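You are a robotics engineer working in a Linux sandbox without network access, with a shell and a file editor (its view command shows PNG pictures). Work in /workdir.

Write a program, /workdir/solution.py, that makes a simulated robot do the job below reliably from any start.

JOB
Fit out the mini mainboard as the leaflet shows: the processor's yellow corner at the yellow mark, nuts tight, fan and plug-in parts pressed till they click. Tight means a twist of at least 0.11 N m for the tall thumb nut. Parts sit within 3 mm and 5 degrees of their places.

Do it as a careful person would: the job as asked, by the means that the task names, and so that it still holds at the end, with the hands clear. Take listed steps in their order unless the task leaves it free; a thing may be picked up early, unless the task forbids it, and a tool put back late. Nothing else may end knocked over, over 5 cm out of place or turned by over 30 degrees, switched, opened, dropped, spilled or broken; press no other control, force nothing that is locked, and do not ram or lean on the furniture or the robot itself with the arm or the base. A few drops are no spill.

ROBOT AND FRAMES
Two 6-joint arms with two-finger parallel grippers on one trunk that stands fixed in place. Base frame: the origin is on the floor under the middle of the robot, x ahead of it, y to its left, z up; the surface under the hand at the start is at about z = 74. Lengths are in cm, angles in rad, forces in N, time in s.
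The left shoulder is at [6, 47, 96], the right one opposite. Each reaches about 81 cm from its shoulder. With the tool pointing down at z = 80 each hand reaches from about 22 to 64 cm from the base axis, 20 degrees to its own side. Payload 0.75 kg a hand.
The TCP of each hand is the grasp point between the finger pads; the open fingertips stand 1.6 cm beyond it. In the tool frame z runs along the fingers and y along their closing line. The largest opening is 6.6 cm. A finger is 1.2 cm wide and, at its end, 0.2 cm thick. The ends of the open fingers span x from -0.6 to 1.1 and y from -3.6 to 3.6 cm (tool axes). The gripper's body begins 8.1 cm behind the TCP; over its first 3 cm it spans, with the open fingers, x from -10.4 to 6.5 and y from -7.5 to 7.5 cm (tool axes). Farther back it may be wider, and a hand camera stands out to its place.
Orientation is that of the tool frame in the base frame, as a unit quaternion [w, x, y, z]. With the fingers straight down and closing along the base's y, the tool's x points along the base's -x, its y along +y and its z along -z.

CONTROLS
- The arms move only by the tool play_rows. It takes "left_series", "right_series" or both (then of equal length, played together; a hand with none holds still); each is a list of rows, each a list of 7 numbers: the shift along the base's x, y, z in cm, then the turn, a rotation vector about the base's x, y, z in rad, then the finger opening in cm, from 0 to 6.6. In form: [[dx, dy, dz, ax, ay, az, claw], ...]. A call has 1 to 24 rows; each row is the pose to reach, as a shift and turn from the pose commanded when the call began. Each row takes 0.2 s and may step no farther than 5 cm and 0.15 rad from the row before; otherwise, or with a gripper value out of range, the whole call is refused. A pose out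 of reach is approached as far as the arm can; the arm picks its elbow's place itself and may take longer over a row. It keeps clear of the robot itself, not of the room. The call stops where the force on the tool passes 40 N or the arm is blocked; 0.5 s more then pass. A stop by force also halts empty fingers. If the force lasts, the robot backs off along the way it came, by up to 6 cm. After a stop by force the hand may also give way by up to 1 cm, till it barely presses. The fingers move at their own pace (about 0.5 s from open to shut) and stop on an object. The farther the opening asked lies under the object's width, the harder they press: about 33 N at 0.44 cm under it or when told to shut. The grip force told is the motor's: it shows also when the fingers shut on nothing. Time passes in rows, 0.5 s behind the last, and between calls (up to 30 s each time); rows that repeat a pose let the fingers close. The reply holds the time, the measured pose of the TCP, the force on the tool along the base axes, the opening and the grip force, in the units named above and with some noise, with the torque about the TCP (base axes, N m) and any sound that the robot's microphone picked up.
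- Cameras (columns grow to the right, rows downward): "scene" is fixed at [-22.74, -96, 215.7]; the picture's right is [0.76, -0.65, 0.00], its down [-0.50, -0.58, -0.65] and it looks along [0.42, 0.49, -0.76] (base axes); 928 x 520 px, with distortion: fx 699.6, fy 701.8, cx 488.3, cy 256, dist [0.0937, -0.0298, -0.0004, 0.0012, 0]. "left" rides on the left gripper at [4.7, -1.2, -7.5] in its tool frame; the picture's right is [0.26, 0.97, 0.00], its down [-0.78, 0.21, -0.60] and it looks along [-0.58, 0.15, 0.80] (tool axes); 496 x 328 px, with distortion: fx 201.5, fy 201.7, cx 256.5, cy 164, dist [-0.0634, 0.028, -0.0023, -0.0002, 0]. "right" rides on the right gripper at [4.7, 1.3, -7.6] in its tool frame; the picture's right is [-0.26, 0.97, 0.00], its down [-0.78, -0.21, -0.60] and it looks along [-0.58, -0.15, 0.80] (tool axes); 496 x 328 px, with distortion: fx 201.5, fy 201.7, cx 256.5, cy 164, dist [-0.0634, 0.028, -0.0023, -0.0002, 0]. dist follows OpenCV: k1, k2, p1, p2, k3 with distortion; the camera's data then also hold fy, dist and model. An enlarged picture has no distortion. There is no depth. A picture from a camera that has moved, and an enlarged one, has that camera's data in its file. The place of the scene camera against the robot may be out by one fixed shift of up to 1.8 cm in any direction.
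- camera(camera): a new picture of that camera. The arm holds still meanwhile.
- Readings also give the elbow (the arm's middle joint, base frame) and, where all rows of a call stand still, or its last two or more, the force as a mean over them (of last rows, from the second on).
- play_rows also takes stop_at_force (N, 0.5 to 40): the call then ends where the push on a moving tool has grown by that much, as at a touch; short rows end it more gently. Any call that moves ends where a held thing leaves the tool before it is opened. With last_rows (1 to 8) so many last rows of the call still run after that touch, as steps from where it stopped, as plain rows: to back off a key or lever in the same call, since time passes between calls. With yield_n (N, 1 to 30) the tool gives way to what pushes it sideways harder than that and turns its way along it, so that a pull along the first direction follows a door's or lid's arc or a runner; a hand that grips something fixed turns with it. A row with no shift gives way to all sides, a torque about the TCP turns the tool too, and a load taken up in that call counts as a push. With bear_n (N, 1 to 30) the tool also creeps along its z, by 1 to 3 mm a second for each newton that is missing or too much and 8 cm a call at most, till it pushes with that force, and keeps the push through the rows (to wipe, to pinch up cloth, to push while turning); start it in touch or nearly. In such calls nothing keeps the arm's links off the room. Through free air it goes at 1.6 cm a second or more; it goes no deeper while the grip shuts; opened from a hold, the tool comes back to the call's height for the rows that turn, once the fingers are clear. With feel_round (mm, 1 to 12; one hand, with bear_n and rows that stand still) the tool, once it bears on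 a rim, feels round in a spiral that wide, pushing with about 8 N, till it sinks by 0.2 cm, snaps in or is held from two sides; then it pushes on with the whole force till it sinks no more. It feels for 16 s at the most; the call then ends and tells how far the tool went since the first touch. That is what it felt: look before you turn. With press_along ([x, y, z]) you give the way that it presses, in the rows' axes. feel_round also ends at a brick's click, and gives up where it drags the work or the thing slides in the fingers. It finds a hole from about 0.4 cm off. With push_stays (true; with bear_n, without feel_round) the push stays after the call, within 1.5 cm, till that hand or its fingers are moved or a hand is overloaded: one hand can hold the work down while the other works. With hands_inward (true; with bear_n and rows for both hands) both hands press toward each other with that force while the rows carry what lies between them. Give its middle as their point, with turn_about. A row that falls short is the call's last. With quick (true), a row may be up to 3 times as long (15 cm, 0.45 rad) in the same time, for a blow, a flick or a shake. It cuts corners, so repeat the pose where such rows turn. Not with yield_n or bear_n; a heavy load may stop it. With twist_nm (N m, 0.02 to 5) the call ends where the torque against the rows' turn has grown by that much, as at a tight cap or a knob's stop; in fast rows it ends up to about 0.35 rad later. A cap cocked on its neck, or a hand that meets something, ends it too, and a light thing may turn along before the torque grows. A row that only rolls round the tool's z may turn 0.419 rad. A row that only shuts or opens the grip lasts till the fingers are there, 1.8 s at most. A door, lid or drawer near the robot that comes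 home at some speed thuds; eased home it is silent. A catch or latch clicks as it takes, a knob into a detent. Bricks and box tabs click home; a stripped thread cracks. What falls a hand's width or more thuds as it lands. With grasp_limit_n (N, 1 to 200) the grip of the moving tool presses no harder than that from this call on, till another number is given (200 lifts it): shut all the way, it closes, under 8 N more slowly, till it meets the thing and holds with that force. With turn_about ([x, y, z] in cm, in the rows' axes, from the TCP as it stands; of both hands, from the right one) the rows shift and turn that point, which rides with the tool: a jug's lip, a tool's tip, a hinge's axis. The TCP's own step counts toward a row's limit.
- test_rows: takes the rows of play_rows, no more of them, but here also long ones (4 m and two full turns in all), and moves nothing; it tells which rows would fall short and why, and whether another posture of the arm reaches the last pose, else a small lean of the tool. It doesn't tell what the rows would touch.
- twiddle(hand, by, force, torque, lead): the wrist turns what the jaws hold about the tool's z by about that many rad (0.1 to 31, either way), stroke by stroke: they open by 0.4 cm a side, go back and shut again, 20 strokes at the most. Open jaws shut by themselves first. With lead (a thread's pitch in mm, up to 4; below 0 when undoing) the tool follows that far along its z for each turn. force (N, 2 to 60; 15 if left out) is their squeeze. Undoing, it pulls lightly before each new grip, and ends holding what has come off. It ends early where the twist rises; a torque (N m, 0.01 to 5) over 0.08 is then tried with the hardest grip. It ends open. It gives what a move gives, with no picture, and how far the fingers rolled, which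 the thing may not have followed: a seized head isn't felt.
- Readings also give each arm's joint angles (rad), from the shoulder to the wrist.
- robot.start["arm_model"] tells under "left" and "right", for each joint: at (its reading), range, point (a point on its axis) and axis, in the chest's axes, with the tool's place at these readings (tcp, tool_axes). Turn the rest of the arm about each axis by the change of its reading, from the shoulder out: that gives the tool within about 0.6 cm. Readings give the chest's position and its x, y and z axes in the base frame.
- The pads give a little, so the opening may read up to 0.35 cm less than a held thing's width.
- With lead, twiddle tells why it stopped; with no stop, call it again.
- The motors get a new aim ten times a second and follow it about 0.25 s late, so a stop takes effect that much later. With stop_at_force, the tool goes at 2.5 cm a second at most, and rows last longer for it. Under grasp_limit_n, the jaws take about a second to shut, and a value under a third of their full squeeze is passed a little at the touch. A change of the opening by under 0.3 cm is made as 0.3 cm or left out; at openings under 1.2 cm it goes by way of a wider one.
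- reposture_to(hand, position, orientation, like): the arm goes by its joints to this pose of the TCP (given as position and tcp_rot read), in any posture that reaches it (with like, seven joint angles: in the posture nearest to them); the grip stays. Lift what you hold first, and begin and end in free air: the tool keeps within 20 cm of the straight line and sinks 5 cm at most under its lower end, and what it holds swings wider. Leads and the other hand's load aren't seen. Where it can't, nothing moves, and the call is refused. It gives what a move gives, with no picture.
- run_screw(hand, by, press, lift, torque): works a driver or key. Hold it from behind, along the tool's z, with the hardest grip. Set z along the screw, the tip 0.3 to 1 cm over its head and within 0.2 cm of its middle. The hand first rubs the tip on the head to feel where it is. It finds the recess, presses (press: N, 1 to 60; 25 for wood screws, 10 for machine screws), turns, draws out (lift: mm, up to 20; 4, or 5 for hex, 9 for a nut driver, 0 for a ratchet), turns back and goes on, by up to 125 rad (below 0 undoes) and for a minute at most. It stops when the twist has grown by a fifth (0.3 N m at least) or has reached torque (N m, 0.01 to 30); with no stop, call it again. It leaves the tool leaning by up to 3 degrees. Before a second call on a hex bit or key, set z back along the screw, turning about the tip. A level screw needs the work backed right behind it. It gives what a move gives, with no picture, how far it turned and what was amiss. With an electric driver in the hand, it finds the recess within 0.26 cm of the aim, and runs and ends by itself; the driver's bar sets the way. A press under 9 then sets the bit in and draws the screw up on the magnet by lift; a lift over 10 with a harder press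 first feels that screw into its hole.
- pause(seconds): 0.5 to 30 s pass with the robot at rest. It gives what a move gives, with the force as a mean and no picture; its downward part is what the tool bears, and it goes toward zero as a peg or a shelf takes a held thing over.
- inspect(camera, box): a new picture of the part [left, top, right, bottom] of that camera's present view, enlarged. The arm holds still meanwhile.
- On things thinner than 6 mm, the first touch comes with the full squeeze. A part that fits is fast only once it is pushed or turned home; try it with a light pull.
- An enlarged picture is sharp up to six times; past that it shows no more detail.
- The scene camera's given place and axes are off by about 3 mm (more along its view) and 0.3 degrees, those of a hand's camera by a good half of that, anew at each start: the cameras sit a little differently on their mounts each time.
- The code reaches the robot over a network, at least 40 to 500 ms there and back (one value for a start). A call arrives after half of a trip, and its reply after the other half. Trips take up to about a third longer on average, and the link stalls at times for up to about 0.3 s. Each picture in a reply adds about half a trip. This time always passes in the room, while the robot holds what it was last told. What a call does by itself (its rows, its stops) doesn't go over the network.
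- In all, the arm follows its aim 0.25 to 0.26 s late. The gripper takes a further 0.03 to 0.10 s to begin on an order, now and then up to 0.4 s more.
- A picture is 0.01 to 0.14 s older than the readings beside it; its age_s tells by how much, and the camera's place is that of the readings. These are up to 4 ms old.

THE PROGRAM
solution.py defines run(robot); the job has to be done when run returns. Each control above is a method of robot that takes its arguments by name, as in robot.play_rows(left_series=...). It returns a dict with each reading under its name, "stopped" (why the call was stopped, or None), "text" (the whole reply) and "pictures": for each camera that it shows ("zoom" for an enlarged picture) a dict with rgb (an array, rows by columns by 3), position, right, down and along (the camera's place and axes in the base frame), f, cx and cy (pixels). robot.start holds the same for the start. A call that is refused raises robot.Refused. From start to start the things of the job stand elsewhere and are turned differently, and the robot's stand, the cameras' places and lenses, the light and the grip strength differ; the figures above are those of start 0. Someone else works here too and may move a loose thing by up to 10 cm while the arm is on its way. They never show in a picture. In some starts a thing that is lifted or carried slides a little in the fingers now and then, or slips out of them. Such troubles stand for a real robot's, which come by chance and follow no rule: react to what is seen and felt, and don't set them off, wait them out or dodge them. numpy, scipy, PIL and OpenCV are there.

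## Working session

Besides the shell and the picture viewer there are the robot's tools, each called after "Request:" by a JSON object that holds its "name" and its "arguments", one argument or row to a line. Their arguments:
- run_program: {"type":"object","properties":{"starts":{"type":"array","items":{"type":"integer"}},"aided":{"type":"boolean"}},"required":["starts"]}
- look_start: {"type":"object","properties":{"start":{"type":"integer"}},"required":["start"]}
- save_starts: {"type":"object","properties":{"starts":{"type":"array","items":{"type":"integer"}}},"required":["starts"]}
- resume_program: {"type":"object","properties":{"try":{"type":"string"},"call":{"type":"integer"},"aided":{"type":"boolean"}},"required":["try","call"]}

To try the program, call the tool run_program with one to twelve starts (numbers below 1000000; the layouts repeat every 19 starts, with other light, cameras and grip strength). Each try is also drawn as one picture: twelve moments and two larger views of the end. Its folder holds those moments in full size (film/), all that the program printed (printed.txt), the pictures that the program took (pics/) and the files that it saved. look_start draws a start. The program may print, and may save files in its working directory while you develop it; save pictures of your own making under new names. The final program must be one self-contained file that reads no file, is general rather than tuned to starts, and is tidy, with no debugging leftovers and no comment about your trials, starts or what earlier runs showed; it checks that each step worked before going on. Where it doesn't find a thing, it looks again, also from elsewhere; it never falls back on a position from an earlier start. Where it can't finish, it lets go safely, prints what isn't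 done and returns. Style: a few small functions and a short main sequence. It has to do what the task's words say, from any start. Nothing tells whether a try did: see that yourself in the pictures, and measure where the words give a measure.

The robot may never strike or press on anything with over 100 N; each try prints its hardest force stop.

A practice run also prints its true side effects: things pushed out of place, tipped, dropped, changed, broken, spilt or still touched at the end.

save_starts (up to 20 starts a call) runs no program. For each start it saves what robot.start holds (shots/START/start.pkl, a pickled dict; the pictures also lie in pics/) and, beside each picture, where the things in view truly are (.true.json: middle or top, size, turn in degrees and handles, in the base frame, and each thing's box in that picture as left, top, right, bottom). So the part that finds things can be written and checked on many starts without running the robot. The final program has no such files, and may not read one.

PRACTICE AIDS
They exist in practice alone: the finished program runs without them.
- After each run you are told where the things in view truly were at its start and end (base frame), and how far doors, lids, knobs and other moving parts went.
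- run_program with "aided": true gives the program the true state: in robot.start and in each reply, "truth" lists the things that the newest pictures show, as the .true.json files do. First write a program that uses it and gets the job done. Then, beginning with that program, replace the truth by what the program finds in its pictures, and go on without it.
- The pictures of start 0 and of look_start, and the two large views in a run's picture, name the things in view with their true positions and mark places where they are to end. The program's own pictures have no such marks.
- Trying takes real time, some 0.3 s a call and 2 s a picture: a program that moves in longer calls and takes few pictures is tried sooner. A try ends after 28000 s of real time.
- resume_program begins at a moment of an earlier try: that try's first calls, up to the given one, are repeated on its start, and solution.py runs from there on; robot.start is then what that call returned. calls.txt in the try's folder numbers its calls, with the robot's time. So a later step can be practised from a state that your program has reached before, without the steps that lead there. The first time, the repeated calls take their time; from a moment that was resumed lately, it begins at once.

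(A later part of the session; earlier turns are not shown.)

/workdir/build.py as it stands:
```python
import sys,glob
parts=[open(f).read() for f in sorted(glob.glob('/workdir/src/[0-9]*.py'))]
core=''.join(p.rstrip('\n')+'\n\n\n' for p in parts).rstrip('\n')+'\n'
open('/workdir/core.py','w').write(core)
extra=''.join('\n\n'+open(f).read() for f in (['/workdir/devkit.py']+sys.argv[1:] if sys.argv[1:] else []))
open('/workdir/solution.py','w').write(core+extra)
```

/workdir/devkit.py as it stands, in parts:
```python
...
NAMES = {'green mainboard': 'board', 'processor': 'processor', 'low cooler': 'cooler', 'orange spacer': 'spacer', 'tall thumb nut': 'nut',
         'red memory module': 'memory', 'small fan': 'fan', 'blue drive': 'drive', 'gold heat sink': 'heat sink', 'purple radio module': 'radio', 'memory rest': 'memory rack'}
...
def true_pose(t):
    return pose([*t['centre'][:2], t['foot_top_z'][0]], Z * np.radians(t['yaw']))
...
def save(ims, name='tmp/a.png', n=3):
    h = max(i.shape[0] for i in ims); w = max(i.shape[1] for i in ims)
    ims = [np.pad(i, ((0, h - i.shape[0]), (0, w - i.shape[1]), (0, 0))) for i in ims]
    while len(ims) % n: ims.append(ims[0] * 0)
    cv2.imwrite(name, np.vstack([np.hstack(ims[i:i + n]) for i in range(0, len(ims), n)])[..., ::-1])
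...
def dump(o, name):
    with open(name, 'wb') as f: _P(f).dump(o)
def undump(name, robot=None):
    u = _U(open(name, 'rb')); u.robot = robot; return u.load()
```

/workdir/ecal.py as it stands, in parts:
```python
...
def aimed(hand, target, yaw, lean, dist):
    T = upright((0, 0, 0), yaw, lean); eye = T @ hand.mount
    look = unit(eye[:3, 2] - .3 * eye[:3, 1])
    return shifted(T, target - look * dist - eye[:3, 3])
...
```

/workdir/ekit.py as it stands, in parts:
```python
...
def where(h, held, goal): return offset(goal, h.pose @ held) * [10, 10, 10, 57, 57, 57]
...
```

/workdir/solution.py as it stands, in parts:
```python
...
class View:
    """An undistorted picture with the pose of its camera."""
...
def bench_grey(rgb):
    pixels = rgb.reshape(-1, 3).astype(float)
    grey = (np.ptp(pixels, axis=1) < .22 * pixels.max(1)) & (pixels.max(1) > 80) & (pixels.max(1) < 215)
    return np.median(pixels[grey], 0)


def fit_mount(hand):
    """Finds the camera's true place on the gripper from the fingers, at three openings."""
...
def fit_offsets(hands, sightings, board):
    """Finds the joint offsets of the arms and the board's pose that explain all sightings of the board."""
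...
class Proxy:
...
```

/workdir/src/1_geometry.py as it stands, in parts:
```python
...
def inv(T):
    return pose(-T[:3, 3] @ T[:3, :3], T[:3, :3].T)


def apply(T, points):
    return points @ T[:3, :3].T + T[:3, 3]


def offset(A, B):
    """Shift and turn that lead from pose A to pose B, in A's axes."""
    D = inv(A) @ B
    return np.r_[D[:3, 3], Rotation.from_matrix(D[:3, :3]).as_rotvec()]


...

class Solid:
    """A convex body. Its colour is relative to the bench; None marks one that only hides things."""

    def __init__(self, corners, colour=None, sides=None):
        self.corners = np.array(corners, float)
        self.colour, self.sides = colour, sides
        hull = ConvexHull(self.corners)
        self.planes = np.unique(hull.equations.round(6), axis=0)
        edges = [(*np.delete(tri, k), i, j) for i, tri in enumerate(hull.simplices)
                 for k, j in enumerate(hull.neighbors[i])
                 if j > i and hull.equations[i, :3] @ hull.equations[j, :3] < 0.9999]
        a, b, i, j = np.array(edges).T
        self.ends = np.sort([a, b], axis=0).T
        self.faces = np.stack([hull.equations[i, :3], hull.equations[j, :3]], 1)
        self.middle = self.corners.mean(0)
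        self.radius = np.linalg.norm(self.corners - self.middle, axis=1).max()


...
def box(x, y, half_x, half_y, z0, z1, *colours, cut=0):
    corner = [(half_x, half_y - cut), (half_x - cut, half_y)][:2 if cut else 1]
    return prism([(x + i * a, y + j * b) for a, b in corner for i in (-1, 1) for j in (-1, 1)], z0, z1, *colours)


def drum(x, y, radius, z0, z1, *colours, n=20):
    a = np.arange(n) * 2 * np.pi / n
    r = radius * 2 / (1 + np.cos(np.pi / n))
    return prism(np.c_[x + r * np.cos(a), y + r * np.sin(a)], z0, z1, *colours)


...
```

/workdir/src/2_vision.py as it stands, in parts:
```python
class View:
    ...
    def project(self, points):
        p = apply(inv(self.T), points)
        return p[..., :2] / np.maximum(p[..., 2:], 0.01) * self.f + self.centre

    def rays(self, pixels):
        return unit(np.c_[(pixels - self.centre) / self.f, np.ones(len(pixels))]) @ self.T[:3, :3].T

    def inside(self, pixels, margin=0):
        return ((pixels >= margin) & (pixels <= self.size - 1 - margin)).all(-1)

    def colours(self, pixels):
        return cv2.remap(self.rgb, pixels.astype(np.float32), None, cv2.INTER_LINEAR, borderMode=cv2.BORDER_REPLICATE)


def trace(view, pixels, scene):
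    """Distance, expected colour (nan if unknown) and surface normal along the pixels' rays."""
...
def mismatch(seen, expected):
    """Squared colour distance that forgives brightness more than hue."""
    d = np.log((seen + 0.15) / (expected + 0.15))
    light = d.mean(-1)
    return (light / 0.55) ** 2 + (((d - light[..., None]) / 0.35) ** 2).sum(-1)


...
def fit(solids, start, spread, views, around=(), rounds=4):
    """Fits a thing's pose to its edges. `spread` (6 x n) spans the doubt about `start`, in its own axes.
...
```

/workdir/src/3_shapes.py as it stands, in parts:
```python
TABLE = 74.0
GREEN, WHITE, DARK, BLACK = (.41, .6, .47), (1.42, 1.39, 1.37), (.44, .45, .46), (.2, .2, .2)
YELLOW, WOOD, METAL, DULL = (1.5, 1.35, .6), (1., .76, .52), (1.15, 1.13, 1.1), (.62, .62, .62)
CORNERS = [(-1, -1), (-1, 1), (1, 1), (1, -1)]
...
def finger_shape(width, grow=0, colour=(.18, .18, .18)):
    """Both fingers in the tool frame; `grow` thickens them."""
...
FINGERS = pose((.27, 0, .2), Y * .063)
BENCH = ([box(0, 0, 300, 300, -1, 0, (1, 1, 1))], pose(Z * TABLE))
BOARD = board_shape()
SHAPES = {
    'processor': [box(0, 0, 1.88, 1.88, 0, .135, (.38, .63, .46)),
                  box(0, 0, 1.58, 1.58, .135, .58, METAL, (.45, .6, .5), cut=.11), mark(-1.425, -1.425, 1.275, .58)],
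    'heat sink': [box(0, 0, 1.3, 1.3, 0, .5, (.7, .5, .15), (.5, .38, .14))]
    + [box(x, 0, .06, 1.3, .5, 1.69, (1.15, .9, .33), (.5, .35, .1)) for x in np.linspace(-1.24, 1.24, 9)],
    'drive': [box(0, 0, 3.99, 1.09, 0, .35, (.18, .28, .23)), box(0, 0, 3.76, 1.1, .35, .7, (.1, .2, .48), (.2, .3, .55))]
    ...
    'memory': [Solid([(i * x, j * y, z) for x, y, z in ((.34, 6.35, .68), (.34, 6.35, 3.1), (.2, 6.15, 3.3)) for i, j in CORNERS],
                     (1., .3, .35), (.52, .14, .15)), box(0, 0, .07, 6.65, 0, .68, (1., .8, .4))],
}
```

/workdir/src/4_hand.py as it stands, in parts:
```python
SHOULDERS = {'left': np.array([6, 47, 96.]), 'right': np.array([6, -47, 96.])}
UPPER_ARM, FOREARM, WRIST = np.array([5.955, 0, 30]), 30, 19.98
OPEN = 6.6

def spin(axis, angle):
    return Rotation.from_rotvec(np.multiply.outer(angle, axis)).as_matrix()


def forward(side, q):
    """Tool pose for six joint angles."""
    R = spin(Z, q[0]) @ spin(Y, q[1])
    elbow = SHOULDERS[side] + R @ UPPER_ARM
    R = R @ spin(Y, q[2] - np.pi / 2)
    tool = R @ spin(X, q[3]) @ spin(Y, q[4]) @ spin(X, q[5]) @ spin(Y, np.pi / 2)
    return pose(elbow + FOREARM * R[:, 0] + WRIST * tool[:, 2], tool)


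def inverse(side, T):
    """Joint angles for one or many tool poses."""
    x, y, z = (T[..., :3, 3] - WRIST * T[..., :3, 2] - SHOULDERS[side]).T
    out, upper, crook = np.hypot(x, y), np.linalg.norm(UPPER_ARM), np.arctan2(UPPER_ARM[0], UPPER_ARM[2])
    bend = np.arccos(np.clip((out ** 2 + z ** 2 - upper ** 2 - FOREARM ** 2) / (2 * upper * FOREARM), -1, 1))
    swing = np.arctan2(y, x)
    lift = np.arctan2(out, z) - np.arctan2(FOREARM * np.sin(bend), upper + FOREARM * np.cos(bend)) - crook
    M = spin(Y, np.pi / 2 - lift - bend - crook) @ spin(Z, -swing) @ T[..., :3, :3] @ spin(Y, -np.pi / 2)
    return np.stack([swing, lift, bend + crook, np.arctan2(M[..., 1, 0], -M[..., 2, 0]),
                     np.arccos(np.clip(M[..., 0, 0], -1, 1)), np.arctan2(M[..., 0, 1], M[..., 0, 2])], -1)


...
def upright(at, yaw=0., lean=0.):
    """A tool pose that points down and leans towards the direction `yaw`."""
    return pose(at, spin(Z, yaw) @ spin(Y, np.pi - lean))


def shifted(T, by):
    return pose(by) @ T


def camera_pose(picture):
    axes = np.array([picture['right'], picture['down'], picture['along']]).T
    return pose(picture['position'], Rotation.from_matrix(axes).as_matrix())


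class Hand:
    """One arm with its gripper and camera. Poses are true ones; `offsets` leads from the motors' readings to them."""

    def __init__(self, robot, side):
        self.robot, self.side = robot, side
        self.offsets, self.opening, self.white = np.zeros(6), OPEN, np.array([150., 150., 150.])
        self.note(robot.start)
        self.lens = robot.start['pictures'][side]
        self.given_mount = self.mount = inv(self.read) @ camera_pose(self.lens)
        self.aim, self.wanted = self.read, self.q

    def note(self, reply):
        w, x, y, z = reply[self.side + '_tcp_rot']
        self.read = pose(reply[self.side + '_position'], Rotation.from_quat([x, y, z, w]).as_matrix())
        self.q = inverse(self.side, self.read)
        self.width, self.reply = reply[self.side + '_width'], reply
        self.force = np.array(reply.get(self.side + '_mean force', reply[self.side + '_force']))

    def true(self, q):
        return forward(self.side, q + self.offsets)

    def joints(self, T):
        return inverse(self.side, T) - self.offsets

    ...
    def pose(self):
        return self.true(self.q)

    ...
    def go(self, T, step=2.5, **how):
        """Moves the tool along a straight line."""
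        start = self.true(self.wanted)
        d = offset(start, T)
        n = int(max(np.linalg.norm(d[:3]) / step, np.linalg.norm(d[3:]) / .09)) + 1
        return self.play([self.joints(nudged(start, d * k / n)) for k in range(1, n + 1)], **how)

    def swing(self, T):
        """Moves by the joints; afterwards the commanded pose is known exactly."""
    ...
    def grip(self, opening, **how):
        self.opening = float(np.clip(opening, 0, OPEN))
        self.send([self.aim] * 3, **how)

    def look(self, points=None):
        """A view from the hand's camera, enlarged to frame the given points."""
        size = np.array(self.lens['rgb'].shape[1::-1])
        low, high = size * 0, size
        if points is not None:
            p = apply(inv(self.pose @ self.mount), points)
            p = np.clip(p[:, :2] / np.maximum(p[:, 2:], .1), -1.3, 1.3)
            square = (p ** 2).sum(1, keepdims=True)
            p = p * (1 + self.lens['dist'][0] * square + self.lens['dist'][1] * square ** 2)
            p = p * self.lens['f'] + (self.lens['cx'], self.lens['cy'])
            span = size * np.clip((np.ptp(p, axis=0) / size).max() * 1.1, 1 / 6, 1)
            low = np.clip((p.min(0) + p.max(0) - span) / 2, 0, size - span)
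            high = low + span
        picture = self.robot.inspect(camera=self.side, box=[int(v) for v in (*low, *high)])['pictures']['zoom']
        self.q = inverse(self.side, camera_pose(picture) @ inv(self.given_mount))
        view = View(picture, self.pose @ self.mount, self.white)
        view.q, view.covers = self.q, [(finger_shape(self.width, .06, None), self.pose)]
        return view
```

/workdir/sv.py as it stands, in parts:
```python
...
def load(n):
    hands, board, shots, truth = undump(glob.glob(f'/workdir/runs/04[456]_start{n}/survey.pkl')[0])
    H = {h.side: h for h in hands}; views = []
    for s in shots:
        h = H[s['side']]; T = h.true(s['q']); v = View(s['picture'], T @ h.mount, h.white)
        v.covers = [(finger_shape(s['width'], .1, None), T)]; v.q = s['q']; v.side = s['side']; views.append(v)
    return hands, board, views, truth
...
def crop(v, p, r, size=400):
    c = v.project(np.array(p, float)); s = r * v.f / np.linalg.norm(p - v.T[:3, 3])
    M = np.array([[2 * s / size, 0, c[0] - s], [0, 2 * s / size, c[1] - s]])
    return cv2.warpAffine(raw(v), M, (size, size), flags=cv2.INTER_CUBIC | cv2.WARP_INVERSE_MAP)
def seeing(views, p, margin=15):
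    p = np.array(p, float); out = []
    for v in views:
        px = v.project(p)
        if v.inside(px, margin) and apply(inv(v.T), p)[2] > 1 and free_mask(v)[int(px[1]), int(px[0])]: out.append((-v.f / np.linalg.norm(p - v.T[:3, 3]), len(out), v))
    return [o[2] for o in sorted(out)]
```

View /workdir/tmp/a.png

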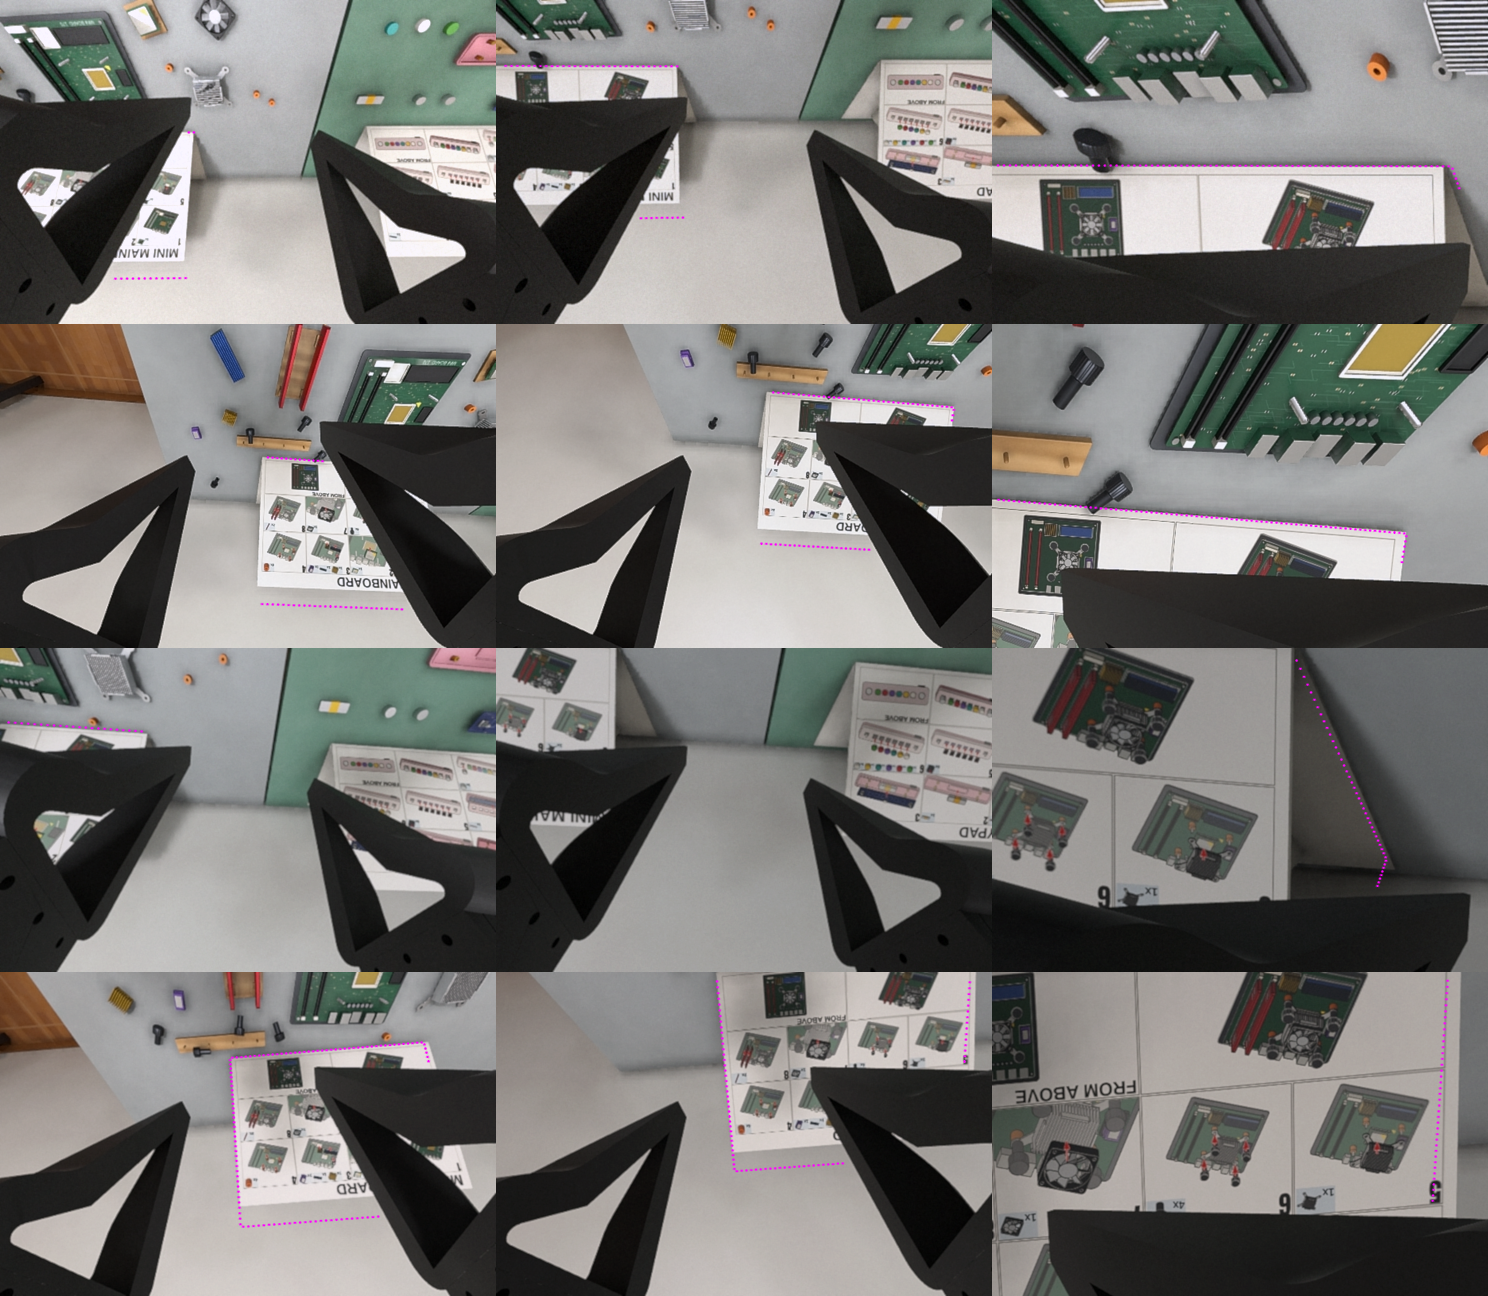

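```bash
cd /workdir && sed -i 's/and free_mask(v)\[int(px\[1\]), int(px\[0\])\]/and (margin < 0 or free_mask(v)[int(px[1]), int(px[0])])/' sv.py && sed -i 's/^for ns in ((19, 20, 22).*/for ns in ():/' t33.py && python3 t33.py && echo ok
```

```text
0.8515135448004121 73.83746581966979
inl 0.94 hx=3.231? hy=5.885? h=0.476? cy=4.244? cw=0.586? cl=0.841? ch=1.142?
(0.52, 0.14, 0.15) 8 [0.68 0.24 0.2 ] [0.12 0.06 0.03]
(0.6, 0.43, 0.28) 5 [0.61 0.43 0.26] [0.11 0.1  0.08]
(0.8, 0.23, 0.26) 8 [0.79 0.19 0.21] [0.11 0.03 0.03]
(1.0, 0.3, 0.35) 7 [1.3  0.42 0.49] [0.25 0.09 0.1 ]
(1.0, 0.76, 0.52) 8 [0.92 0.74 0.56] [0.17 0.16 0.14]
(1.0, 1.0, 1.0) 8 [0.9  0.87 0.84] [0.16 0.24 0.3 ]
(0.7, 0.56, 0.28) 2 [0.6  0.34 0.16] [0.07 0.02 0.03]
0.8861182375546254 73.93626752478562
inl 0.87 hx=3.220? hy=5.547? h=0.444? cy=4.517? cw=0.573? cl=1.107? ch=1.125?
0.6040227580313127 73.86612352832803
inl 0.89 hx=3.241 hy=5.887? h=0.503? cy=4.517? cw=0.630? cl=0.813? ch=1.217?
0.8121831014670661 73.93475555862227
inl 0.88 hx=3.245 hy=5.542? h=0.568? cy=4.359? cw=0.593? cl=0.930? ch=1.223?
0.9048825617794087 [ 55.77 -24.57]
inl 0.94 hx=1.429 hy=8.828 h=0.720 d=4.820 r=0.179 ph=1.845?
0.8494322085002654 [ 51.43 -14.83]
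inl 0.75 hx=1.443 hy=8.829? h=0.700 d=4.816 r=0.112 ph=1.828?
(0.6, 0.43, 0.28) 17 [0.63 0.5  0.36] [0.09 0.07 0.05]
(1.2, 0.9, 0.55) 21 [1.19 0.94 0.65] [0.06 0.04 0.03]
0.6995386739074021 [ 51.22 -14.41]
inl 0.75 hx=1.418 hy=8.941 h=0.741 d=4.880 r=0.184 ph=1.778?
0.8533690072962066 [ 50.83 -29.88]
inl 0.84 hx=1.410 hy=8.837? h=0.775? d=4.802 r=0.204 ph=1.913?
ok
```

```bash
cd /workdir && python3 - <<'E'
s=open('src/3_shapes.py').read()
s=s.replace("YELLOW, WOOD, METAL, DULL = (1.5, 1.35, .6), (1., .76, .52), (1.15, 1.13, 1.1), (.62, .62, .62)",
"YELLOW, METAL, DULL = (1.5, 1.35, .6), (1.15, 1.13, 1.1), (.62, .62, .62)\nWOOD, DARK_WOOD = ((1.2, .93, .63), (.62, .47, .33)), ((.92, .72, .5), (.6, .43, .27))")
s=s.replace("""box(0, 0, .07, 6.65, 0, .68, (1., .8, .4))],
}""","""box(0, 0, .07, 6.65, 0, .68, (1., .8, .4))],
    'board': BOARD,
    'leaflet': [Solid([(x, y, z) for y in (-20.9, 20.9) for x, z in ((0, 0), (15.2, 26.4), (18.6, 0))], WHITE, WHITE)],
    'memory rack': [box(0, 0, 3.24, 5.7, 0, .55, *DARK_WOOD)]
    + [box(2.1 * i, 4.45 * j, .6, .9, .55, 1.2, *DARK_WOOD) for i, j in CORNERS],
    'peg rack': [box(0, 0, 1.42, 8.83, 0, .74, *WOOD)] + [drum(0, y, .18, .74, 1.85, *WOOD, n=8) for y in (-7.2, -2.4, 2.4, 7.2)],
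    'stand': [box(0, 0, 2.5, 2.5, 0, .5, *WOOD), box(0, 0, 1.2, 1.2, .5, 1.4, *WOOD)],
}""")
open('src/3_shapes.py','w').write(s)
s=open('src/1_geometry.py').read()
s=s.replace('''class Solid:''','''def shifted(T, by):
    return pose(by) @ T


def spin(axis, angle):
    return Rotation.from_rotvec(np.multiply.outer(angle, axis)).as_matrix()


def spread_about(T, pivot, shift, turn):
    """The doubt about pose T, if it may be shifted along and turned about the axes of `pivot`."""
    A = inv(T) @ pivot
    R = A[:3, :3]
    return np.block([[R * shift, np.cross(A[:3, 3], R.T).T * turn], [R * 0, R * turn]])


def corners(solids, T=np.eye(4)):
    return apply(T, np.vstack([solid.corners for solid in solids]))


def middle(solids, T=np.eye(4)):
    points = corners(solids)
    return apply(T, (points.min(0) + points.max(0)) / 2)


def grid(*axes):
    return np.stack(np.meshgrid(*axes, indexing='ij'), -1)


class Solid:''')
open('src/1_geometry.py','w').write(s)
s=open('src/4_hand.py').read()
s=s.replace('''def spin(axis, angle):
    return Rotation.from_rotvec(np.multiply.outer(angle, axis)).as_matrix()


''','').replace('''def shifted(T, by):
    return pose(by) @ T


''','')
open('src/4_hand.py','w').write(s)
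E
cat > src/6_find.py <<'E'
class Backdrop:
    """Knows where a view differs from the things that have been found so far."""

    def __init__(self, view, scene):
        self.view, self.shape = view, tuple((view.size[::-1] + 2) // 3)
        self.pixels = grid(*map(np.arange, self.shape)).reshape(-1, 2)[:, ::-1] * 3.
        self.far, self.expected = np.full(len(self.pixels), np.inf), np.full((len(self.pixels), 3), np.nan)
        self.add([*scene, *view.covers])
        bare = (self.expected == 1).all(1)
        if bare.sum() > 500:
            view.rgb /= np.median(view.rgb[::3, ::3].reshape(-1, 3)[bare], 0)
        light = np.log(view.rgb.mean(2) + .15)
        ripple = cv2.GaussianBlur(light, (0, 0), .7) - cv2.GaussianBlur(light, (0, 0), 2)
        self.rough = cv2.GaussianBlur(ripple ** 2, (0, 0), 1.5)[::3, ::3].ravel() / .06 ** 2
        self.seen = cv2.GaussianBlur(view.rgb, (0, 0), .7)[::3, ::3].reshape(-1, 3)

    def add(self, scene):
        for solids, T in scene:
            if len(solids) < 3 or self.view.shows(corners(solids, T)).any():
                far, colour, _ = trace(self.view, self.pixels, [(solids, T)])
                nearer = far < self.far
                self.far[nearer], self.expected[nearer] = far[nearer], colour[nearer]

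    def seek(self, solids):
        """Rates each pixel by how much better the colours of a thing would explain it."""
        palette = {shade for s in solids if s.colour for shade in (s.colour, s.sides or s.colour)}
        odd = np.minimum(mismatch(self.seen, self.expected) + self.rough * (self.expected == 1).all(1), 1)
        some = odd > .15
        self.gain = np.where(np.isnan(odd), np.nan, -.5)
        self.gain[some] = odd[some] - np.minimum(np.min([mismatch(self.seen[some], np.array(c)) for c in palette], 0), 1.2) - .2


def vote(backdrops, points):
    """The mean rating of the points over all views that show them."""
    total, count = np.zeros(points.shape[:-1]), np.full(points.shape[:-1], .3)
    for b in backdrops:
        shown = b.view.shows(points)
        column, row = np.rint(b.view.project(points[shown]) / 3).astype(int).T
        cell = row * b.shape[1] + column
        clear = np.isfinite(b.gain[cell]) & (np.linalg.norm(points[shown] - b.view.T[:3, 3], axis=1) < b.far[cell] + 1)
        total[shown] += np.where(clear, b.gain[cell], 0)
        count[shown] += clear
    return total / count


def resting(solids, turn=(0, 0, 0), height=0):
    """The pose of a thing that is turned like this and has its middle over the origin."""
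    T = pose(turn=turn)
    return shifted(T, [*-middle(solids, T)[:2], height - corners(solids, T)[:, 2].min()])


def guesses(backdrops, solids, rests, seed):
    """Slides the thing's silhouette about the seed in every way it may lie. Gives the likeliest poses."""
    view = max((b.view for b in backdrops), key=lambda v: v.sharpness(seed))
    size = np.ptp(corners(solids), axis=0).max()
    steps = np.linspace(-1, 1, 11) * (.8 + .2 * size)
    shifts = grid(steps, steps, [0]).reshape(-1, 1, 3)
    disc = np.random.default_rng(0).uniform(-.75, .75, (1200, 2)) * size * view.f / np.linalg.norm(seed - view.T[:3, 3])
    found = []
    for rest in rests:
        T = shifted(rest, seed * (1, 1, 0) + Z * TABLE)
        pixels = view.project(middle(solids, T)) + disc
        far = trace(view, pixels, [(solids, T)])[0]
        hit = np.flatnonzero(np.isfinite(far))
        points = view.T[:3, 3] + view.rays(pixels[hit[:70]]) * far[hit[:70], None]
        worth = vote(backdrops, points + shifts).mean(1) * len(hit)
        found.append((worth.max(), shifted(T, shifts[worth.argmax(), 0])))
    return [T for worth, T in sorted(found, key=lambda f: -f[0]) if worth > 0]


def best_views(views, point, count=3):
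    return sorted((view for view in views if view.sharpness(point) > 0), key=lambda v: -v.sharpness(point))[:count]


def find(backdrops, solids, rests, area, scene, loose=0.):
    """Looks for one more thing of a shape. Gives the share of its edges that were found, and its pose."""
    for b in backdrops:
        b.seek(solids)
    points = area + Z * middle(solids, rests[0])[2]
    size = np.sort(np.ptp(corners(solids), axis=0))
    heat = cv2.GaussianBlur(np.maximum(vote(backdrops, points), 0), (0, 0), size[1] * .3 / CELL)
    best = 0, None
    for _ in range(4):
        seed = points.reshape(-1, 3)[heat.argmax()]
        if heat.max() < .05 or best[0] > .75:
            break
        heat[np.linalg.norm(points - seed, axis=-1) < .6 * size[2] + .5] = 0
        near = [b for b in backdrops if b.view.shows(seed + size[2] * .3 * np.array([X, -X, Y, -Y])).any()]
        for T in guesses(near, solids, rests, seed)[:4]:
            doubt = spread_about(T, pose(middle(solids, T)), np.array([.25, .25, .05 + loose]) + .03 * size[2] * (1 - Z),
                                 np.array([.005 + loose / 2] * 2 + [.1]))
            T, share = fit(solids, T, doubt, best_views([b.view for b in near], middle(solids, T)), scene, 5)
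            best = max(best, (share, T), key=lambda f: f[0])
    return best


CELL = .4
E
python3 - <<'E'
s=open('/workdir/src/2_vision.py').read()
s=s.replace('''    def colours(self, pixels):''','''    def shows(self, points):
        return self.inside(self.project(points), 2)

    def sharpness(self, point):
        """Pixels per cm at a point, less near the picture's edge, and none where a finger hides it."""
        pixel, distance = self.project(point), np.linalg.norm(point - self.T[:3, 3])
        margin = min(*pixel, *(self.size - pixel)) * distance / self.f
        if margin < 0 or trace(self, pixel[None], self.covers)[0][0] < distance:
            return 0
        return self.f / distance * min(1, .2 + margin / 4)

    def colours(self, pixels):''')
open('/workdir/src/2_vision.py','w').write(s)
E
python3 build.py ecal.py ekit.py e22.py
cat > t34.py <<'E'
exec(open('sv.py').read())
import sys, time
res = undump('tmp/tl.pkl')
def turns(n, fold=1): return [pose(turn=Z * 2 * np.pi / fold * k / n) for k in range(n)]
def rests_of(kind):
    S = SHAPES[kind]
    if kind == 'nut': return [Y_ @ resting(S, Y * np.pi / 2) for Y_ in turns(20)] + [resting(S, height=.74)]
    if kind == 'spacer': return [resting(S)]
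    h = {'memory': .6, 'processor': 1.4}.get(kind, 0)
    n, fold = {'memory': (18, 2), 'drive': (16, 2), 'radio': (12, 2), 'fan': (6, 4), 'cooler': (16, 2), 'heat sink': (12, 2), 'processor': (24, 1), 'memory rack': (16, 2), 'peg rack': (24, 2), 'stand': (6, 4)}[kind]
    return [Y_ @ resting(S, height=h) for Y_ in turns(n, fold)]
for n in map(int, sys.argv[1:]):
    hands, board, views, truth = load(n); views = views[:24]; T, L = res[n]; t0 = time.time()
    scene = [([box(24.6, 0, 24.6, 49.2, -1, 0, (1, 1, 1))], T), ([Solid(s.corners) for s in SHAPES['leaflet']], L), (BOARD, board)]
    B = [Backdrop(v, scene) for v in views]; area = apply(T, grid(np.arange(0, 49, CELL), np.arange(-49, 49, CELL), [0])[:, :, 0]); out = []
    for kind in ['memory'] * 2 + ['memory rack', 'peg rack', 'drive', 'radio', 'fan', 'cooler', 'processor', 'stand', 'heat sink'] + ['spacer'] * 4 + ['nut'] * 4:
        S = SHAPES[kind]; sh, P = find(B, S, rests_of(kind), area, scene, .4 * (kind == 'nut'))
        if P is None: out.append(f'{kind} NONE'); continue
        scene.append((S, P)); [b.add(scene[-1:]) for b in B]
        tr = [t for t in truth if NAMES.get(t['name']) == kind]; e = ''
        if tr:
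            t = min(tr, key=lambda t: np.linalg.norm(t['centre'] - middle(S, P))); d = np.linalg.norm(t['centre'] - middle(S, P))
            fold = {'fan': 90, 'processor': 360}.get(kind, 180); a = 0 if kind in ('spacer', 'nut') else (np.degrees(offset(true_pose(t), P)[5]) + fold / 2) % fold - fold / 2
            e = f' !!{d:.1f}/{a:.0f}' if d > 1 or abs(a) > 5 else ''
        out.append(f'{kind[:3]} {sh * 100:.0f}{e}')
    print(n, round(time.time() - t0), ', '.join(out), flush=True)
    dump(scene, f'tmp/scene{n}.pkl')
E
(OMP_NUM_THREADS=1 python3 t34.py 19 20 21 &  OMP_NUM_THREADS=1 python3 t34.py 22 23 24; wait)
```

```text
22 15 mem 85, mem 42, mem 60, peg 85, dri 92, rad 83, fan 82, coo 79, pro 76, sta 93, hea 85, spa 93, spa 92, spa 75, spa 75, nut 91, nut 77, nut 93, nut 92
19 17 mem 100, mem 71, mem 89, peg 98, dri 91, rad 100, fan 83, coo 77, pro 74 !!47.5/-27, sta 72, hea 67, spa 100, spa 87, spa 90, spa 86, nut 89, nut 89, nut 93, nut 76 !!60.2/0
23 16 mem 46, mem 44 !!14.7/-88, mem 78, peg 94, dri 85, rad 96, fan 98, coo 83, pro 11 !!38.7/33, stand NONE, heat sink NONE, spa 100, spa 75, spa 86, spa 96, nut 93, nut 90, nut 73, nut 53
20 18 mem 81, mem 81, mem 86, peg 97, dri 84, rad 93, fan 93, coo 73, processor NONE, sta 76, heat sink NONE, spa 88, spa 75, spa 75, spa 75, nut 88, nut 92, nut 83, nut 77
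21 15 mem 78, mem 75, mem 75, peg 76, dri 75, rad 92, fan 89, coo 84, pro 35 !!37.0/-27, sta 52, hea 80, spa 86, spa 84, spa 95, spa 69, nut 93, nut 87, nut 84, nut 94
24 20 mem 91, mem 94, mem 71, peg 83, dri 92, rad 91, fan 90, coo 74, pro 60 !!51.4/63, sta 67, hea 75, spa 88, spa 91, spa 85, spa 75, nut 92, nut 94, nut 86, nut 100
```

```bash
cd /workdir && python3 - <<'E'
exec(open('sv.py').read())
ims=[]
for n,k in ((20,'heat sink'),(23,'heat sink'),(25,'heat sink'),(36,'heat sink'),(20,'processor'),(23,'processor'),(19,'processor'),(21,'processor'),(25,'drive'),(32,'drive'),(27,'cooler'),(35,'cooler')):
    h,b,views,truth=load(n); p=np.array([t for t in truth if NAMES[t['name']]==k][0]['centre'])
    vs=best_views(views[:24],p,2); ims+=[crop(v,p,{'drive':5,'cooler':6}.get(k,3.5),200) for v in (vs*2)[:2]]
    print(n,k,[(round(v.sharpness(p),1), v.colours(v.project(p)[None,None]+grid(np.arange(-6,7),np.arange(-6,7))).mean((0,1))) for v in vs])
save(ims,'tmp/a.png',8)
E
```

```text
20 heat sink [(np.float64(11.4), array([1.12, 0.99, 0.82], dtype=float32)), (np.float64(9.1), array([1.06, 0.93, 0.77], dtype=float32))]
23 heat sink [(np.float64(11.6), array([1.12, 0.98, 0.77], dtype=float32)), (np.float64(11.6), array([1.19, 1.05, 0.81], dtype=float32))]
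25 heat sink [(np.float64(11.1), array([1.25, 1.19, 0.82], dtype=float32)), (np.float64(11.1), array([1.26, 1.18, 0.81], dtype=float32))]
36 heat sink [(np.float64(11.0), array([1.21, 1.13, 0.65], dtype=float32)), (np.float64(9.0), array([1.24, 1.17, 0.71], dtype=float32))]
20 processor [(np.float64(11.6), array([1.6 , 1.59, 1.56], dtype=float32)), (np.float64(4.6), array([1.52, 1.51, 1.41], dtype=float32))]
23 processor [(np.float64(11.6), array([1.54, 1.46, 1.5 ], dtype=float32)), (np.float64(11.2), array([1.55, 1.47, 1.51], dtype=float32))]
19 processor [(np.float64(11.2), array([1.48, 1.44, 1.41], dtype=float32)), (np.float64(4.5), array([1.58, 1.54, 1.56], dtype=float32))]
21 processor [(np.float64(11.7), array([1.48, 1.39, 1.41], dtype=float32)), (np.float64(4.7), array([1.47, 1.39, 1.37], dtype=float32))]
25 drive [(np.float64(11.2), array([0.37, 0.59, 1.07], dtype=float32)), (np.float64(4.5), array([0.45, 0.63, 1.02], dtype=float32))]
32 drive [(np.float64(11.5), array([0.43, 0.68, 1.19], dtype=float32)), (np.float64(4.6), array([0.48, 0.67, 1.08], dtype=float32))]
27 cooler [(np.float64(11.7), array([0.9 , 0.89, 0.91], dtype=float32)), (np.float64(11.7), array([0.94, 0.93, 0.95], dtype=float32))]
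35 cooler [(np.float64(10.5), array([0.89, 0.85, 0.86], dtype=float32)), (np.float64(10.5), array([0.93, 0.89, 0.91], dtype=float32))]
```

View /workdir/tmp/a.png

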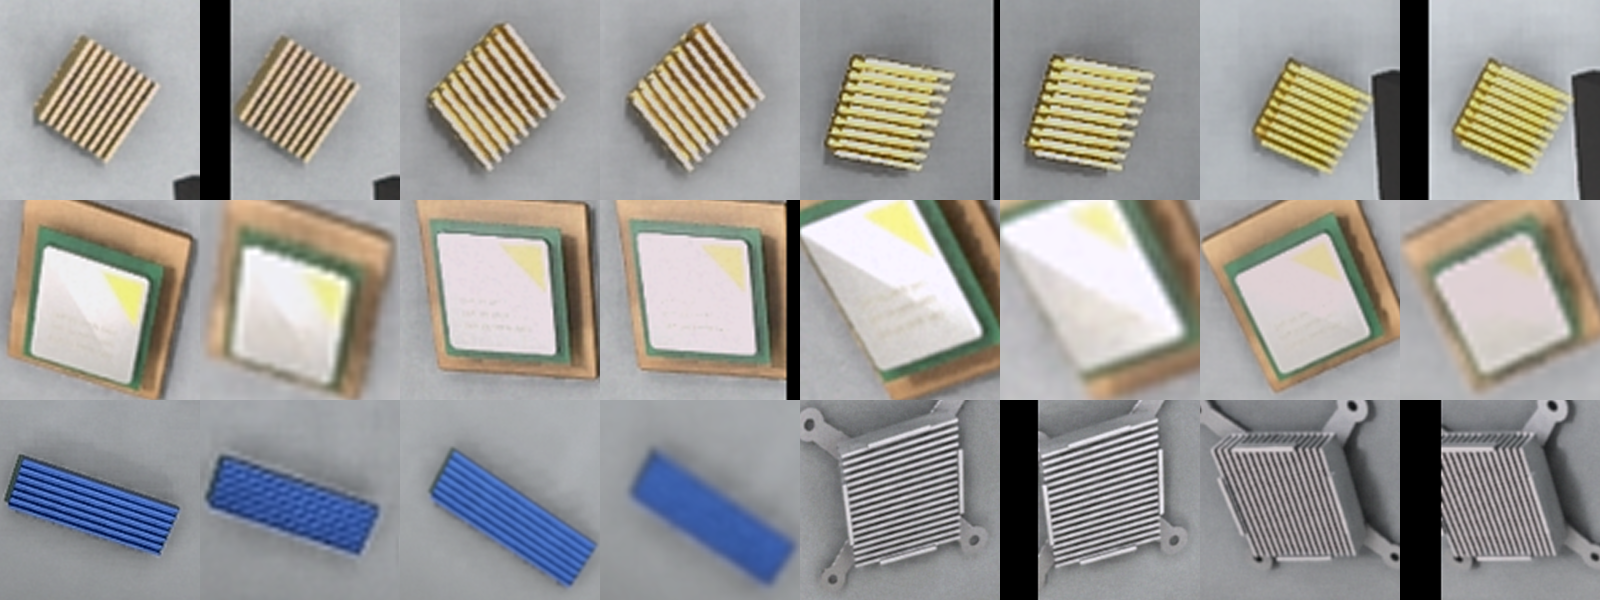

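```bash
cd /workdir && python3 - <<'E'
s=open('src/6_find.py').read()
old=s[s.index("        palette = {"):s.index("def vote")]
new='''        palette = {shade for s in solids if s.colour
                   for shade in (s.colour, s.sides or s.colour, tuple(np.minimum(np.add(s.colour, .4), 1.5)))}
        striking = self.rough + (np.maximum(self.seen.mean(1) - 1.2, 0) / .25) ** 2
        odd = np.minimum(mismatch(self.seen, self.expected) + striking * (self.expected == 1).all(1), 1)
        some = odd > .15
        miss = np.min([mismatch(self.seen[some], np.array(colour)) for colour in palette], 0)
        self.gain = np.where(np.isnan(odd), np.nan, -.3)
        self.gain[some] = odd[some] - np.minimum(1.5 * miss, 1.1) - .25


'''
s=s.replace(old,new); open('src/6_find.py','w').write(s)
s=open('src/3_shapes.py').read()
s=s.replace(".135, .58, METAL, (.45",".135, .58, (1.3, 1.28, 1.25), (.45"); open('src/3_shapes.py','w').write(s)
s=open('t34.py').read()
s=s.replace("box(24.6, 0, 24.6, 49.2, -1, 0, (1, 1, 1))], T), ([Solid(s.corners) for s in SHAPES['leaflet']], L)","box(24.6, 0, 23.4, 48, -1, 0, (1, 1, 1))], T), ([Solid(s.corners * (1.03, 1.03, 1) - X * .2) for s in SHAPES['leaflet']], L)")
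open('t34.py','w').write(s)
E
python3 build.py ecal.py ekit.py e22.py; (OMP_NUM_THREADS=1 python3 t34.py 19 20 21 22 23 24 25 26 27 28 &  OMP_NUM_THREADS=1 python3 t34.py 29 30 31 32 33 34 35 36 37; wait) | sort
```

```text
19 15 mem 100, mem 45 !!2.7/0, mem 82, peg 98, dri 91, rad 100, fan 83, coo 77, pro 85, sta 97, hea 69, spa 86, spa 100, spa 90, spa 87, nut 87, nut 93, nut 89, nut 100 !!1.0/0
20 16 mem 81, mem 81, mem 89, peg 97, dri 85, rad 93, fan 93, coo 73, pro 80, sta 100, hea 18 !!0.4/90, spa 88, spa 75, spa 75, spa 75, nut 92, nut 91, nut 75, nut 84
21 16 mem 74, mem 79, mem 75, peg 76, dri 75, rad 92, fan 89, coo 84, pro 84, sta 100, hea 80, spa 86, spa 95, spa 84, spa 95, nut 88, nut 90, nut 82, nut 25 !!2.8/0
22 12 mem 85, mem 46, mem 58, peg 85, dri 91, rad 83, fan 82, coo 79, pro 76, sta 93, hea 85, spa 93, spa 92, spa 75, spa 75, nut 91, nut 94, nut 84, nut 98
23 15 mem 91, mem 92, mem 87, peg 94, dri 84, rad 96, fan 98, coo 83, pro 42 !!28.2/-161, sta 74, heat sink NONE, spa 100, spa 75, spa 86, spa 96, nut 90, nut 91, nut 70, nut 54
24 19 mem 90, mem 91, mem 74, peg 83, dri 93, rad 91, fan 91, coo 74, pro 100 !!0.2/-180, sta 100, hea 73, spa 88, spa 91, spa 85, spa 75, nut 94, nut 92, nut 92, nut 40 !!2.8/0
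25 19 mem 68 !!12.2/90, mem 55, mem 62, peg 98, dri 81, rad 40, fan 83, coo 75, pro 72, sta 92, hea 17 !!1.3/-22, spa 75, spa 100, spa 85, spa 75, nut 88, nut 76, nut 91, nut 85
26 16 mem 76, mem 100, mem 93, peg 100, dri 59, rad 97, fan 96, coo 81, pro 83, sta 100, hea 94, spa 100, spa 84, spa 86, spa 74, nut 83, nut 72, nut 74, nut 58
27 23 mem 73, mem 60, mem 72, peg 92, dri 52, rad 91, fan 72, coo 77, pro 74, sta 99, hea 78, spa 90, spa 88, spa 90, spa 87, nut 92, nut 84, nut 74, nut 51 !!41.5/0
28 17 mem 78, mem 49 !!14.2/89, mem 73, peg 86, dri 71, rad 94, fan 85, coo 80, pro 99 !!0.1/90, sta 94, hea 91, spa 100, spa 100, spa 76, spa 73, nut 90, nut 90, nut 90, nut 56 !!1.0/0
29 21 mem 93, mem 92, mem 99, peg 89, dri 86, rad 85, fan 64, coo 68, pro 31 !!20.9/174, sta 56, hea 57, spa 90, spa 84, spa 86, spa 48, nut 86 !!1.0/0, nut 88 !!1.5/0, nut 60, nut 52
30 19 mem 100, mem 77 !!2.6/1, mem 50, peg 75, dri 83, rad 96, fan 88, coo 83, pro 82, sta 100, hea 56, spa 100, spa 86, spa 96, spa 76, nut 91, nut 89, nut 55 !!2.7/0, nut 43 !!2.7/0
31 21 mem 85, mem 78, mem 75, peg 82, dri 56, rad 83, fan 89, coo 59, processor NONE, sta 47, hea 92, spa 97 !!1.1/0, spa 75, spa 73, spa 73, nut 95, nut 77, nut 88 !!1.0/0, nut 66 !!3.0/0
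32 13 mem 88, mem 62, mem 87, peg 86, dri 90 !!1.1/1, rad 96, fan 84, coo 93, pro 84, sta 98, hea 69 !!1.2/1, spa 87, spa 75, spa 76, spa 76, nut 85, nut 84 !!1.3/0, nut 59 !!2.2/0, nut 89
33 19 mem 97, mem 87, mem 91, peg 85, dri 25 !!2.2/-47, rad 33, fan 88, coo 77, pro 25 !!29.2/-46, sta 42, hea 68, spa 100, spa 80, spa 75, spa 72, nut 85, nut 82, nut 100, nut 75
34 21 mem 77, mem 57, mem 85, peg 86, dri 57, rad 99, fan 92, coo 80, pro 71, sta 71, hea 54, spa 87, spa 72, spa 70, spa 70, nut 90, nut 54, nut 50, nut 71
35 19 mem 87, mem 76, mem 91, peg 99, dri 89, rad 100, fan 80, coo 62, pro 63, sta 78, hea 80, spa 100, spa 83, spa 73, spa 71, nut 82, nut 88, nut 68, nut 60
36 15 mem 100, mem 55, mem 51, peg 79, dri 92, rad 100, fan 91, coo 88, pro 78, sta 100, hea 42, spa 87, spa 100, spa 75, spa 84, nut 89, nut 93 !!1.4/0, nut 73, nut 60 !!3.0/0
37 17 mem 100, mem 68, mem 65, peg 83, dri 79, rad 94, fan 91, coo 76, pro 75, sta 98, hea 41 !!1.0/-90, spa 100, spa 75, spa 85, spa 82, nut 86 !!1.1/0, nut 89, nut 76 !!3.1/0, nut 69 !!1.1/0
```

```bash
cd /workdir
python3 - <<'E'
s=open('src/4_hand.py').read()
old=s[s.index('def forward'):s.index('def inverse')]
new='''def forward(side, q):
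    """Tool poses for one or many sets of six joint angles."""
    R = spin(Z, q[..., 0]) @ spin(Y, q[..., 1])
    elbow = SHOULDERS[side] + R @ UPPER_ARM
    R = R @ spin(Y, q[..., 2] - np.pi / 2)
    T = np.zeros(q.shape[:-1] + (4, 4)) + np.eye(4)
    T[..., :3, :3] = R @ spin(X, q[..., 3]) @ spin(Y, q[..., 4]) @ spin(X, q[..., 5]) @ spin(Y, np.pi / 2)
    T[..., :3, 3] = elbow + FOREARM * R[..., 0] + WRIST * T[..., :3, 2]
    return T


'''
s=s.replace(old,new)
old=s[s.index('    def look(self'):]
new='''    def look(self, points):
        """A view from the hand's camera, enlarged to frame the given points."""
        size = np.array(self.lens['rgb'].shape[1::-1])
        p = apply(inv(self.pose @ self.mount), points)
        p = np.clip(p[:, :2] / np.maximum(p[:, 2:], .1), -1.3, 1.3)
        square = (p ** 2).sum(1, keepdims=True)
        p = p * (1 + self.lens['dist'][0] * square + self.lens['dist'][1] * square ** 2)
        p = p * self.lens['f'] + (self.lens['cx'], self.lens['cy'])
        span = np.clip((np.ptp(p, axis=0) / size).max() * 1.1, 1 / 6, 1)
        return self.snap(np.clip((p.min(0) + p.max(0)) / 2 / size - span / 2, 0, 1 - span), span)

    def snap(self, corner=(0, 0), span=1.):
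        """A view of a part of the camera's field, given in fractions of it."""
        size = np.array(self.lens['rgb'].shape[1::-1])
        frame = [int(v) for v in (*size * corner, *size * np.add(corner, span))]
        picture = self.robot.inspect(camera=self.side, box=frame)['pictures']['zoom']
        self.q = inverse(self.side, camera_pose(picture) @ inv(self.given_mount))
        view = View(picture, None, self.white)
        view.hand, view.q, view.width = self, self.q, self.width
        return self.placed(view)

    def placed(self, view):
        """Sets the pose of one of this hand's views by what is known about the arm now."""
        view.T, view.covers = self.true(view.q) @ self.mount, [(finger_shape(view.width, .08, None), self.true(view.q))]
        return view
'''
s=s.replace(old,new)
s=s.replace("self.offsets, self.opening, self.white = np.zeros(6), OPEN, np.array([150., 150., 150.])","self.offsets, self.opening, self.white = np.zeros(6), OPEN, np.array([150., 150., 150.])\n        self.sign = np.sign(SHOULDERS[side][1])")
open('src/4_hand.py','w').write(s)
s=open('src/1_geometry.py').read()
s=s.replace('''    return Rotation.from_rotvec(np.multiply.outer(angle, axis)).as_matrix()
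''','''    K, angle = np.cross(np.eye(3), axis), np.asarray(angle)[..., None, None]
    return np.eye(3) + np.sin(angle) * K + (1 - np.cos(angle)) * (K @ K)


def turns(count, fold=1):
    return np.array([pose(turn=Z * 2 * np.pi / fold * k / count) for k in range(count)])
''')
open('src/1_geometry.py','w').write(s)
s=open('src/3_shapes.py').read()
s=s.replace("BENCH = ([box(0, 0, 300, 300, -1, 0, (1, 1, 1))], pose(Z * TABLE))","BENCH = ([box(0, 0, 300, 300, -2, -.5, (1, 1, 1))], pose(Z * TABLE))\nTABLE_DEPTH, TABLE_HALF = 49.2, 49.2")
open('src/3_shapes.py','w').write(s)
E
cat > e23.py <<'E'
SURVEY = [(20, .15), (27, .2), (33, .28), (38, .42), (42, .6)]
def survey_pose(hand, x, lean): return upright([x, 30 * hand.sign, 108], 0, lean) @ pose(turn=Z * .26 * hand.sign)
def run(robot):
    robot = Proxy(robot); shots = []; truth = {}
    def gather():
        for t in robot.truth: truth[t['name'], tuple(t['centre'])] = t
    def keep(v, h): shots.append(dict(side=h.side, q=v.q, width=h.width, picture=dict(rgb=np.rint(v.rgb * h.white).astype('uint8'), f=v.f, cx=v.centre[0] + .5, cy=v.centre[1] + .5))); gather()
    gather()
    hands = [Hand(robot, s) for s in ('left', 'right')]
    for h in hands: h.swing(survey_pose(h, *SURVEY[0]))
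    for h in hands:
        h.grip(1.2)
        for k, p in enumerate(SURVEY):
            if k: h.go(survey_pose(h, *p), 4.5)
            for c, s in (((0, 0), 1), ((0, 0), .4), ((.3, 0), .4), ((.6, 0), .4)): keep(h.snap(c, s), h)
        h.go(survey_pose(h, *SURVEY[1]), 4.5)
    board = true_pose([t for t in truth.values() if 'mainboard' in t['name']][0]); sightings = []
    for h in hands:
        h.white = bench_grey(shots[6 if h.sign > 0 else 26]['picture']['rgb']); sh = fit_mount(h)
        az = np.arctan2(*(board[:3, 3] - SHOULDERS[h.side])[1::-1])
        for dyaw, lean, dist in ((0, .2, 27), (.7, .1, 24), (-.7, .1, 24), (-.5, .3, 20), (.4, .3, 20), (0, 0, 19), (1.3, -.1, 21), (-1.3, -.1, 21)):
            T = aimed(h, board[:3, 3] + Z, az + dyaw, lean, dist)
            T[2, 3] = max(T[2, 3], 84)
            while h.joints(T)[1] > 1.05: T = shifted(T, [-np.cos(az), -np.sin(az), 0])
            h.swing(T); n = len([s for s in sightings if s[0] is h])
            v = h.look(corners(BOARD[:1], board) if n else board[:3, 3] + 16 * np.array([X, Y, -X, -Y]))
            B, sh = fit(BOARD, board, spread_about(board, h.pose, *((.9, .05), (.4, .02))[n > 1]), [v], [BENCH], rounds=6)
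            if sh > .5: sightings.append((h, v.q, inv(h.pose) @ B))
            board, res = fit_offsets(hands, sightings, board); keep(v, h)
        h.swing(survey_pose(h, *SURVEY[1]))
    dump((hands, board, shots, list(truth.values())), 'survey.pkl')
E
sed -i '/^def spread_about/,/^def corners/d' ecal.py && python3 build.py ecal.py e23.py && python3 - <<'E'
exec(open('/workdir/solution.py').read())
q=np.array([.3,.5,1.,.4,1.2,.7]); print(inverse('left',forward('left',q)), np.abs(spin(Z,.3)-Rotation.from_rotvec(Z*.3).as_matrix()).max())
for x,l in SURVEY: print(inverse('left',upright([x,30,108],0,l)@pose(turn=Z*.26)))
E
```

```text
[0.3 0.5 1.  0.4 1.2 0.7] 1.1102230246251565e-16
[-1.   -0.52  2.    0.13  1.58 -0.73]
[-0.78 -0.39  1.91  0.14  1.48 -0.53]
[-0.67 -0.28  1.83  0.18  1.38 -0.42]
[-0.62 -0.22  1.8   0.25  1.22 -0.41]
[-0.6  -0.19  1.83  0.38  1.02 -0.46]
```

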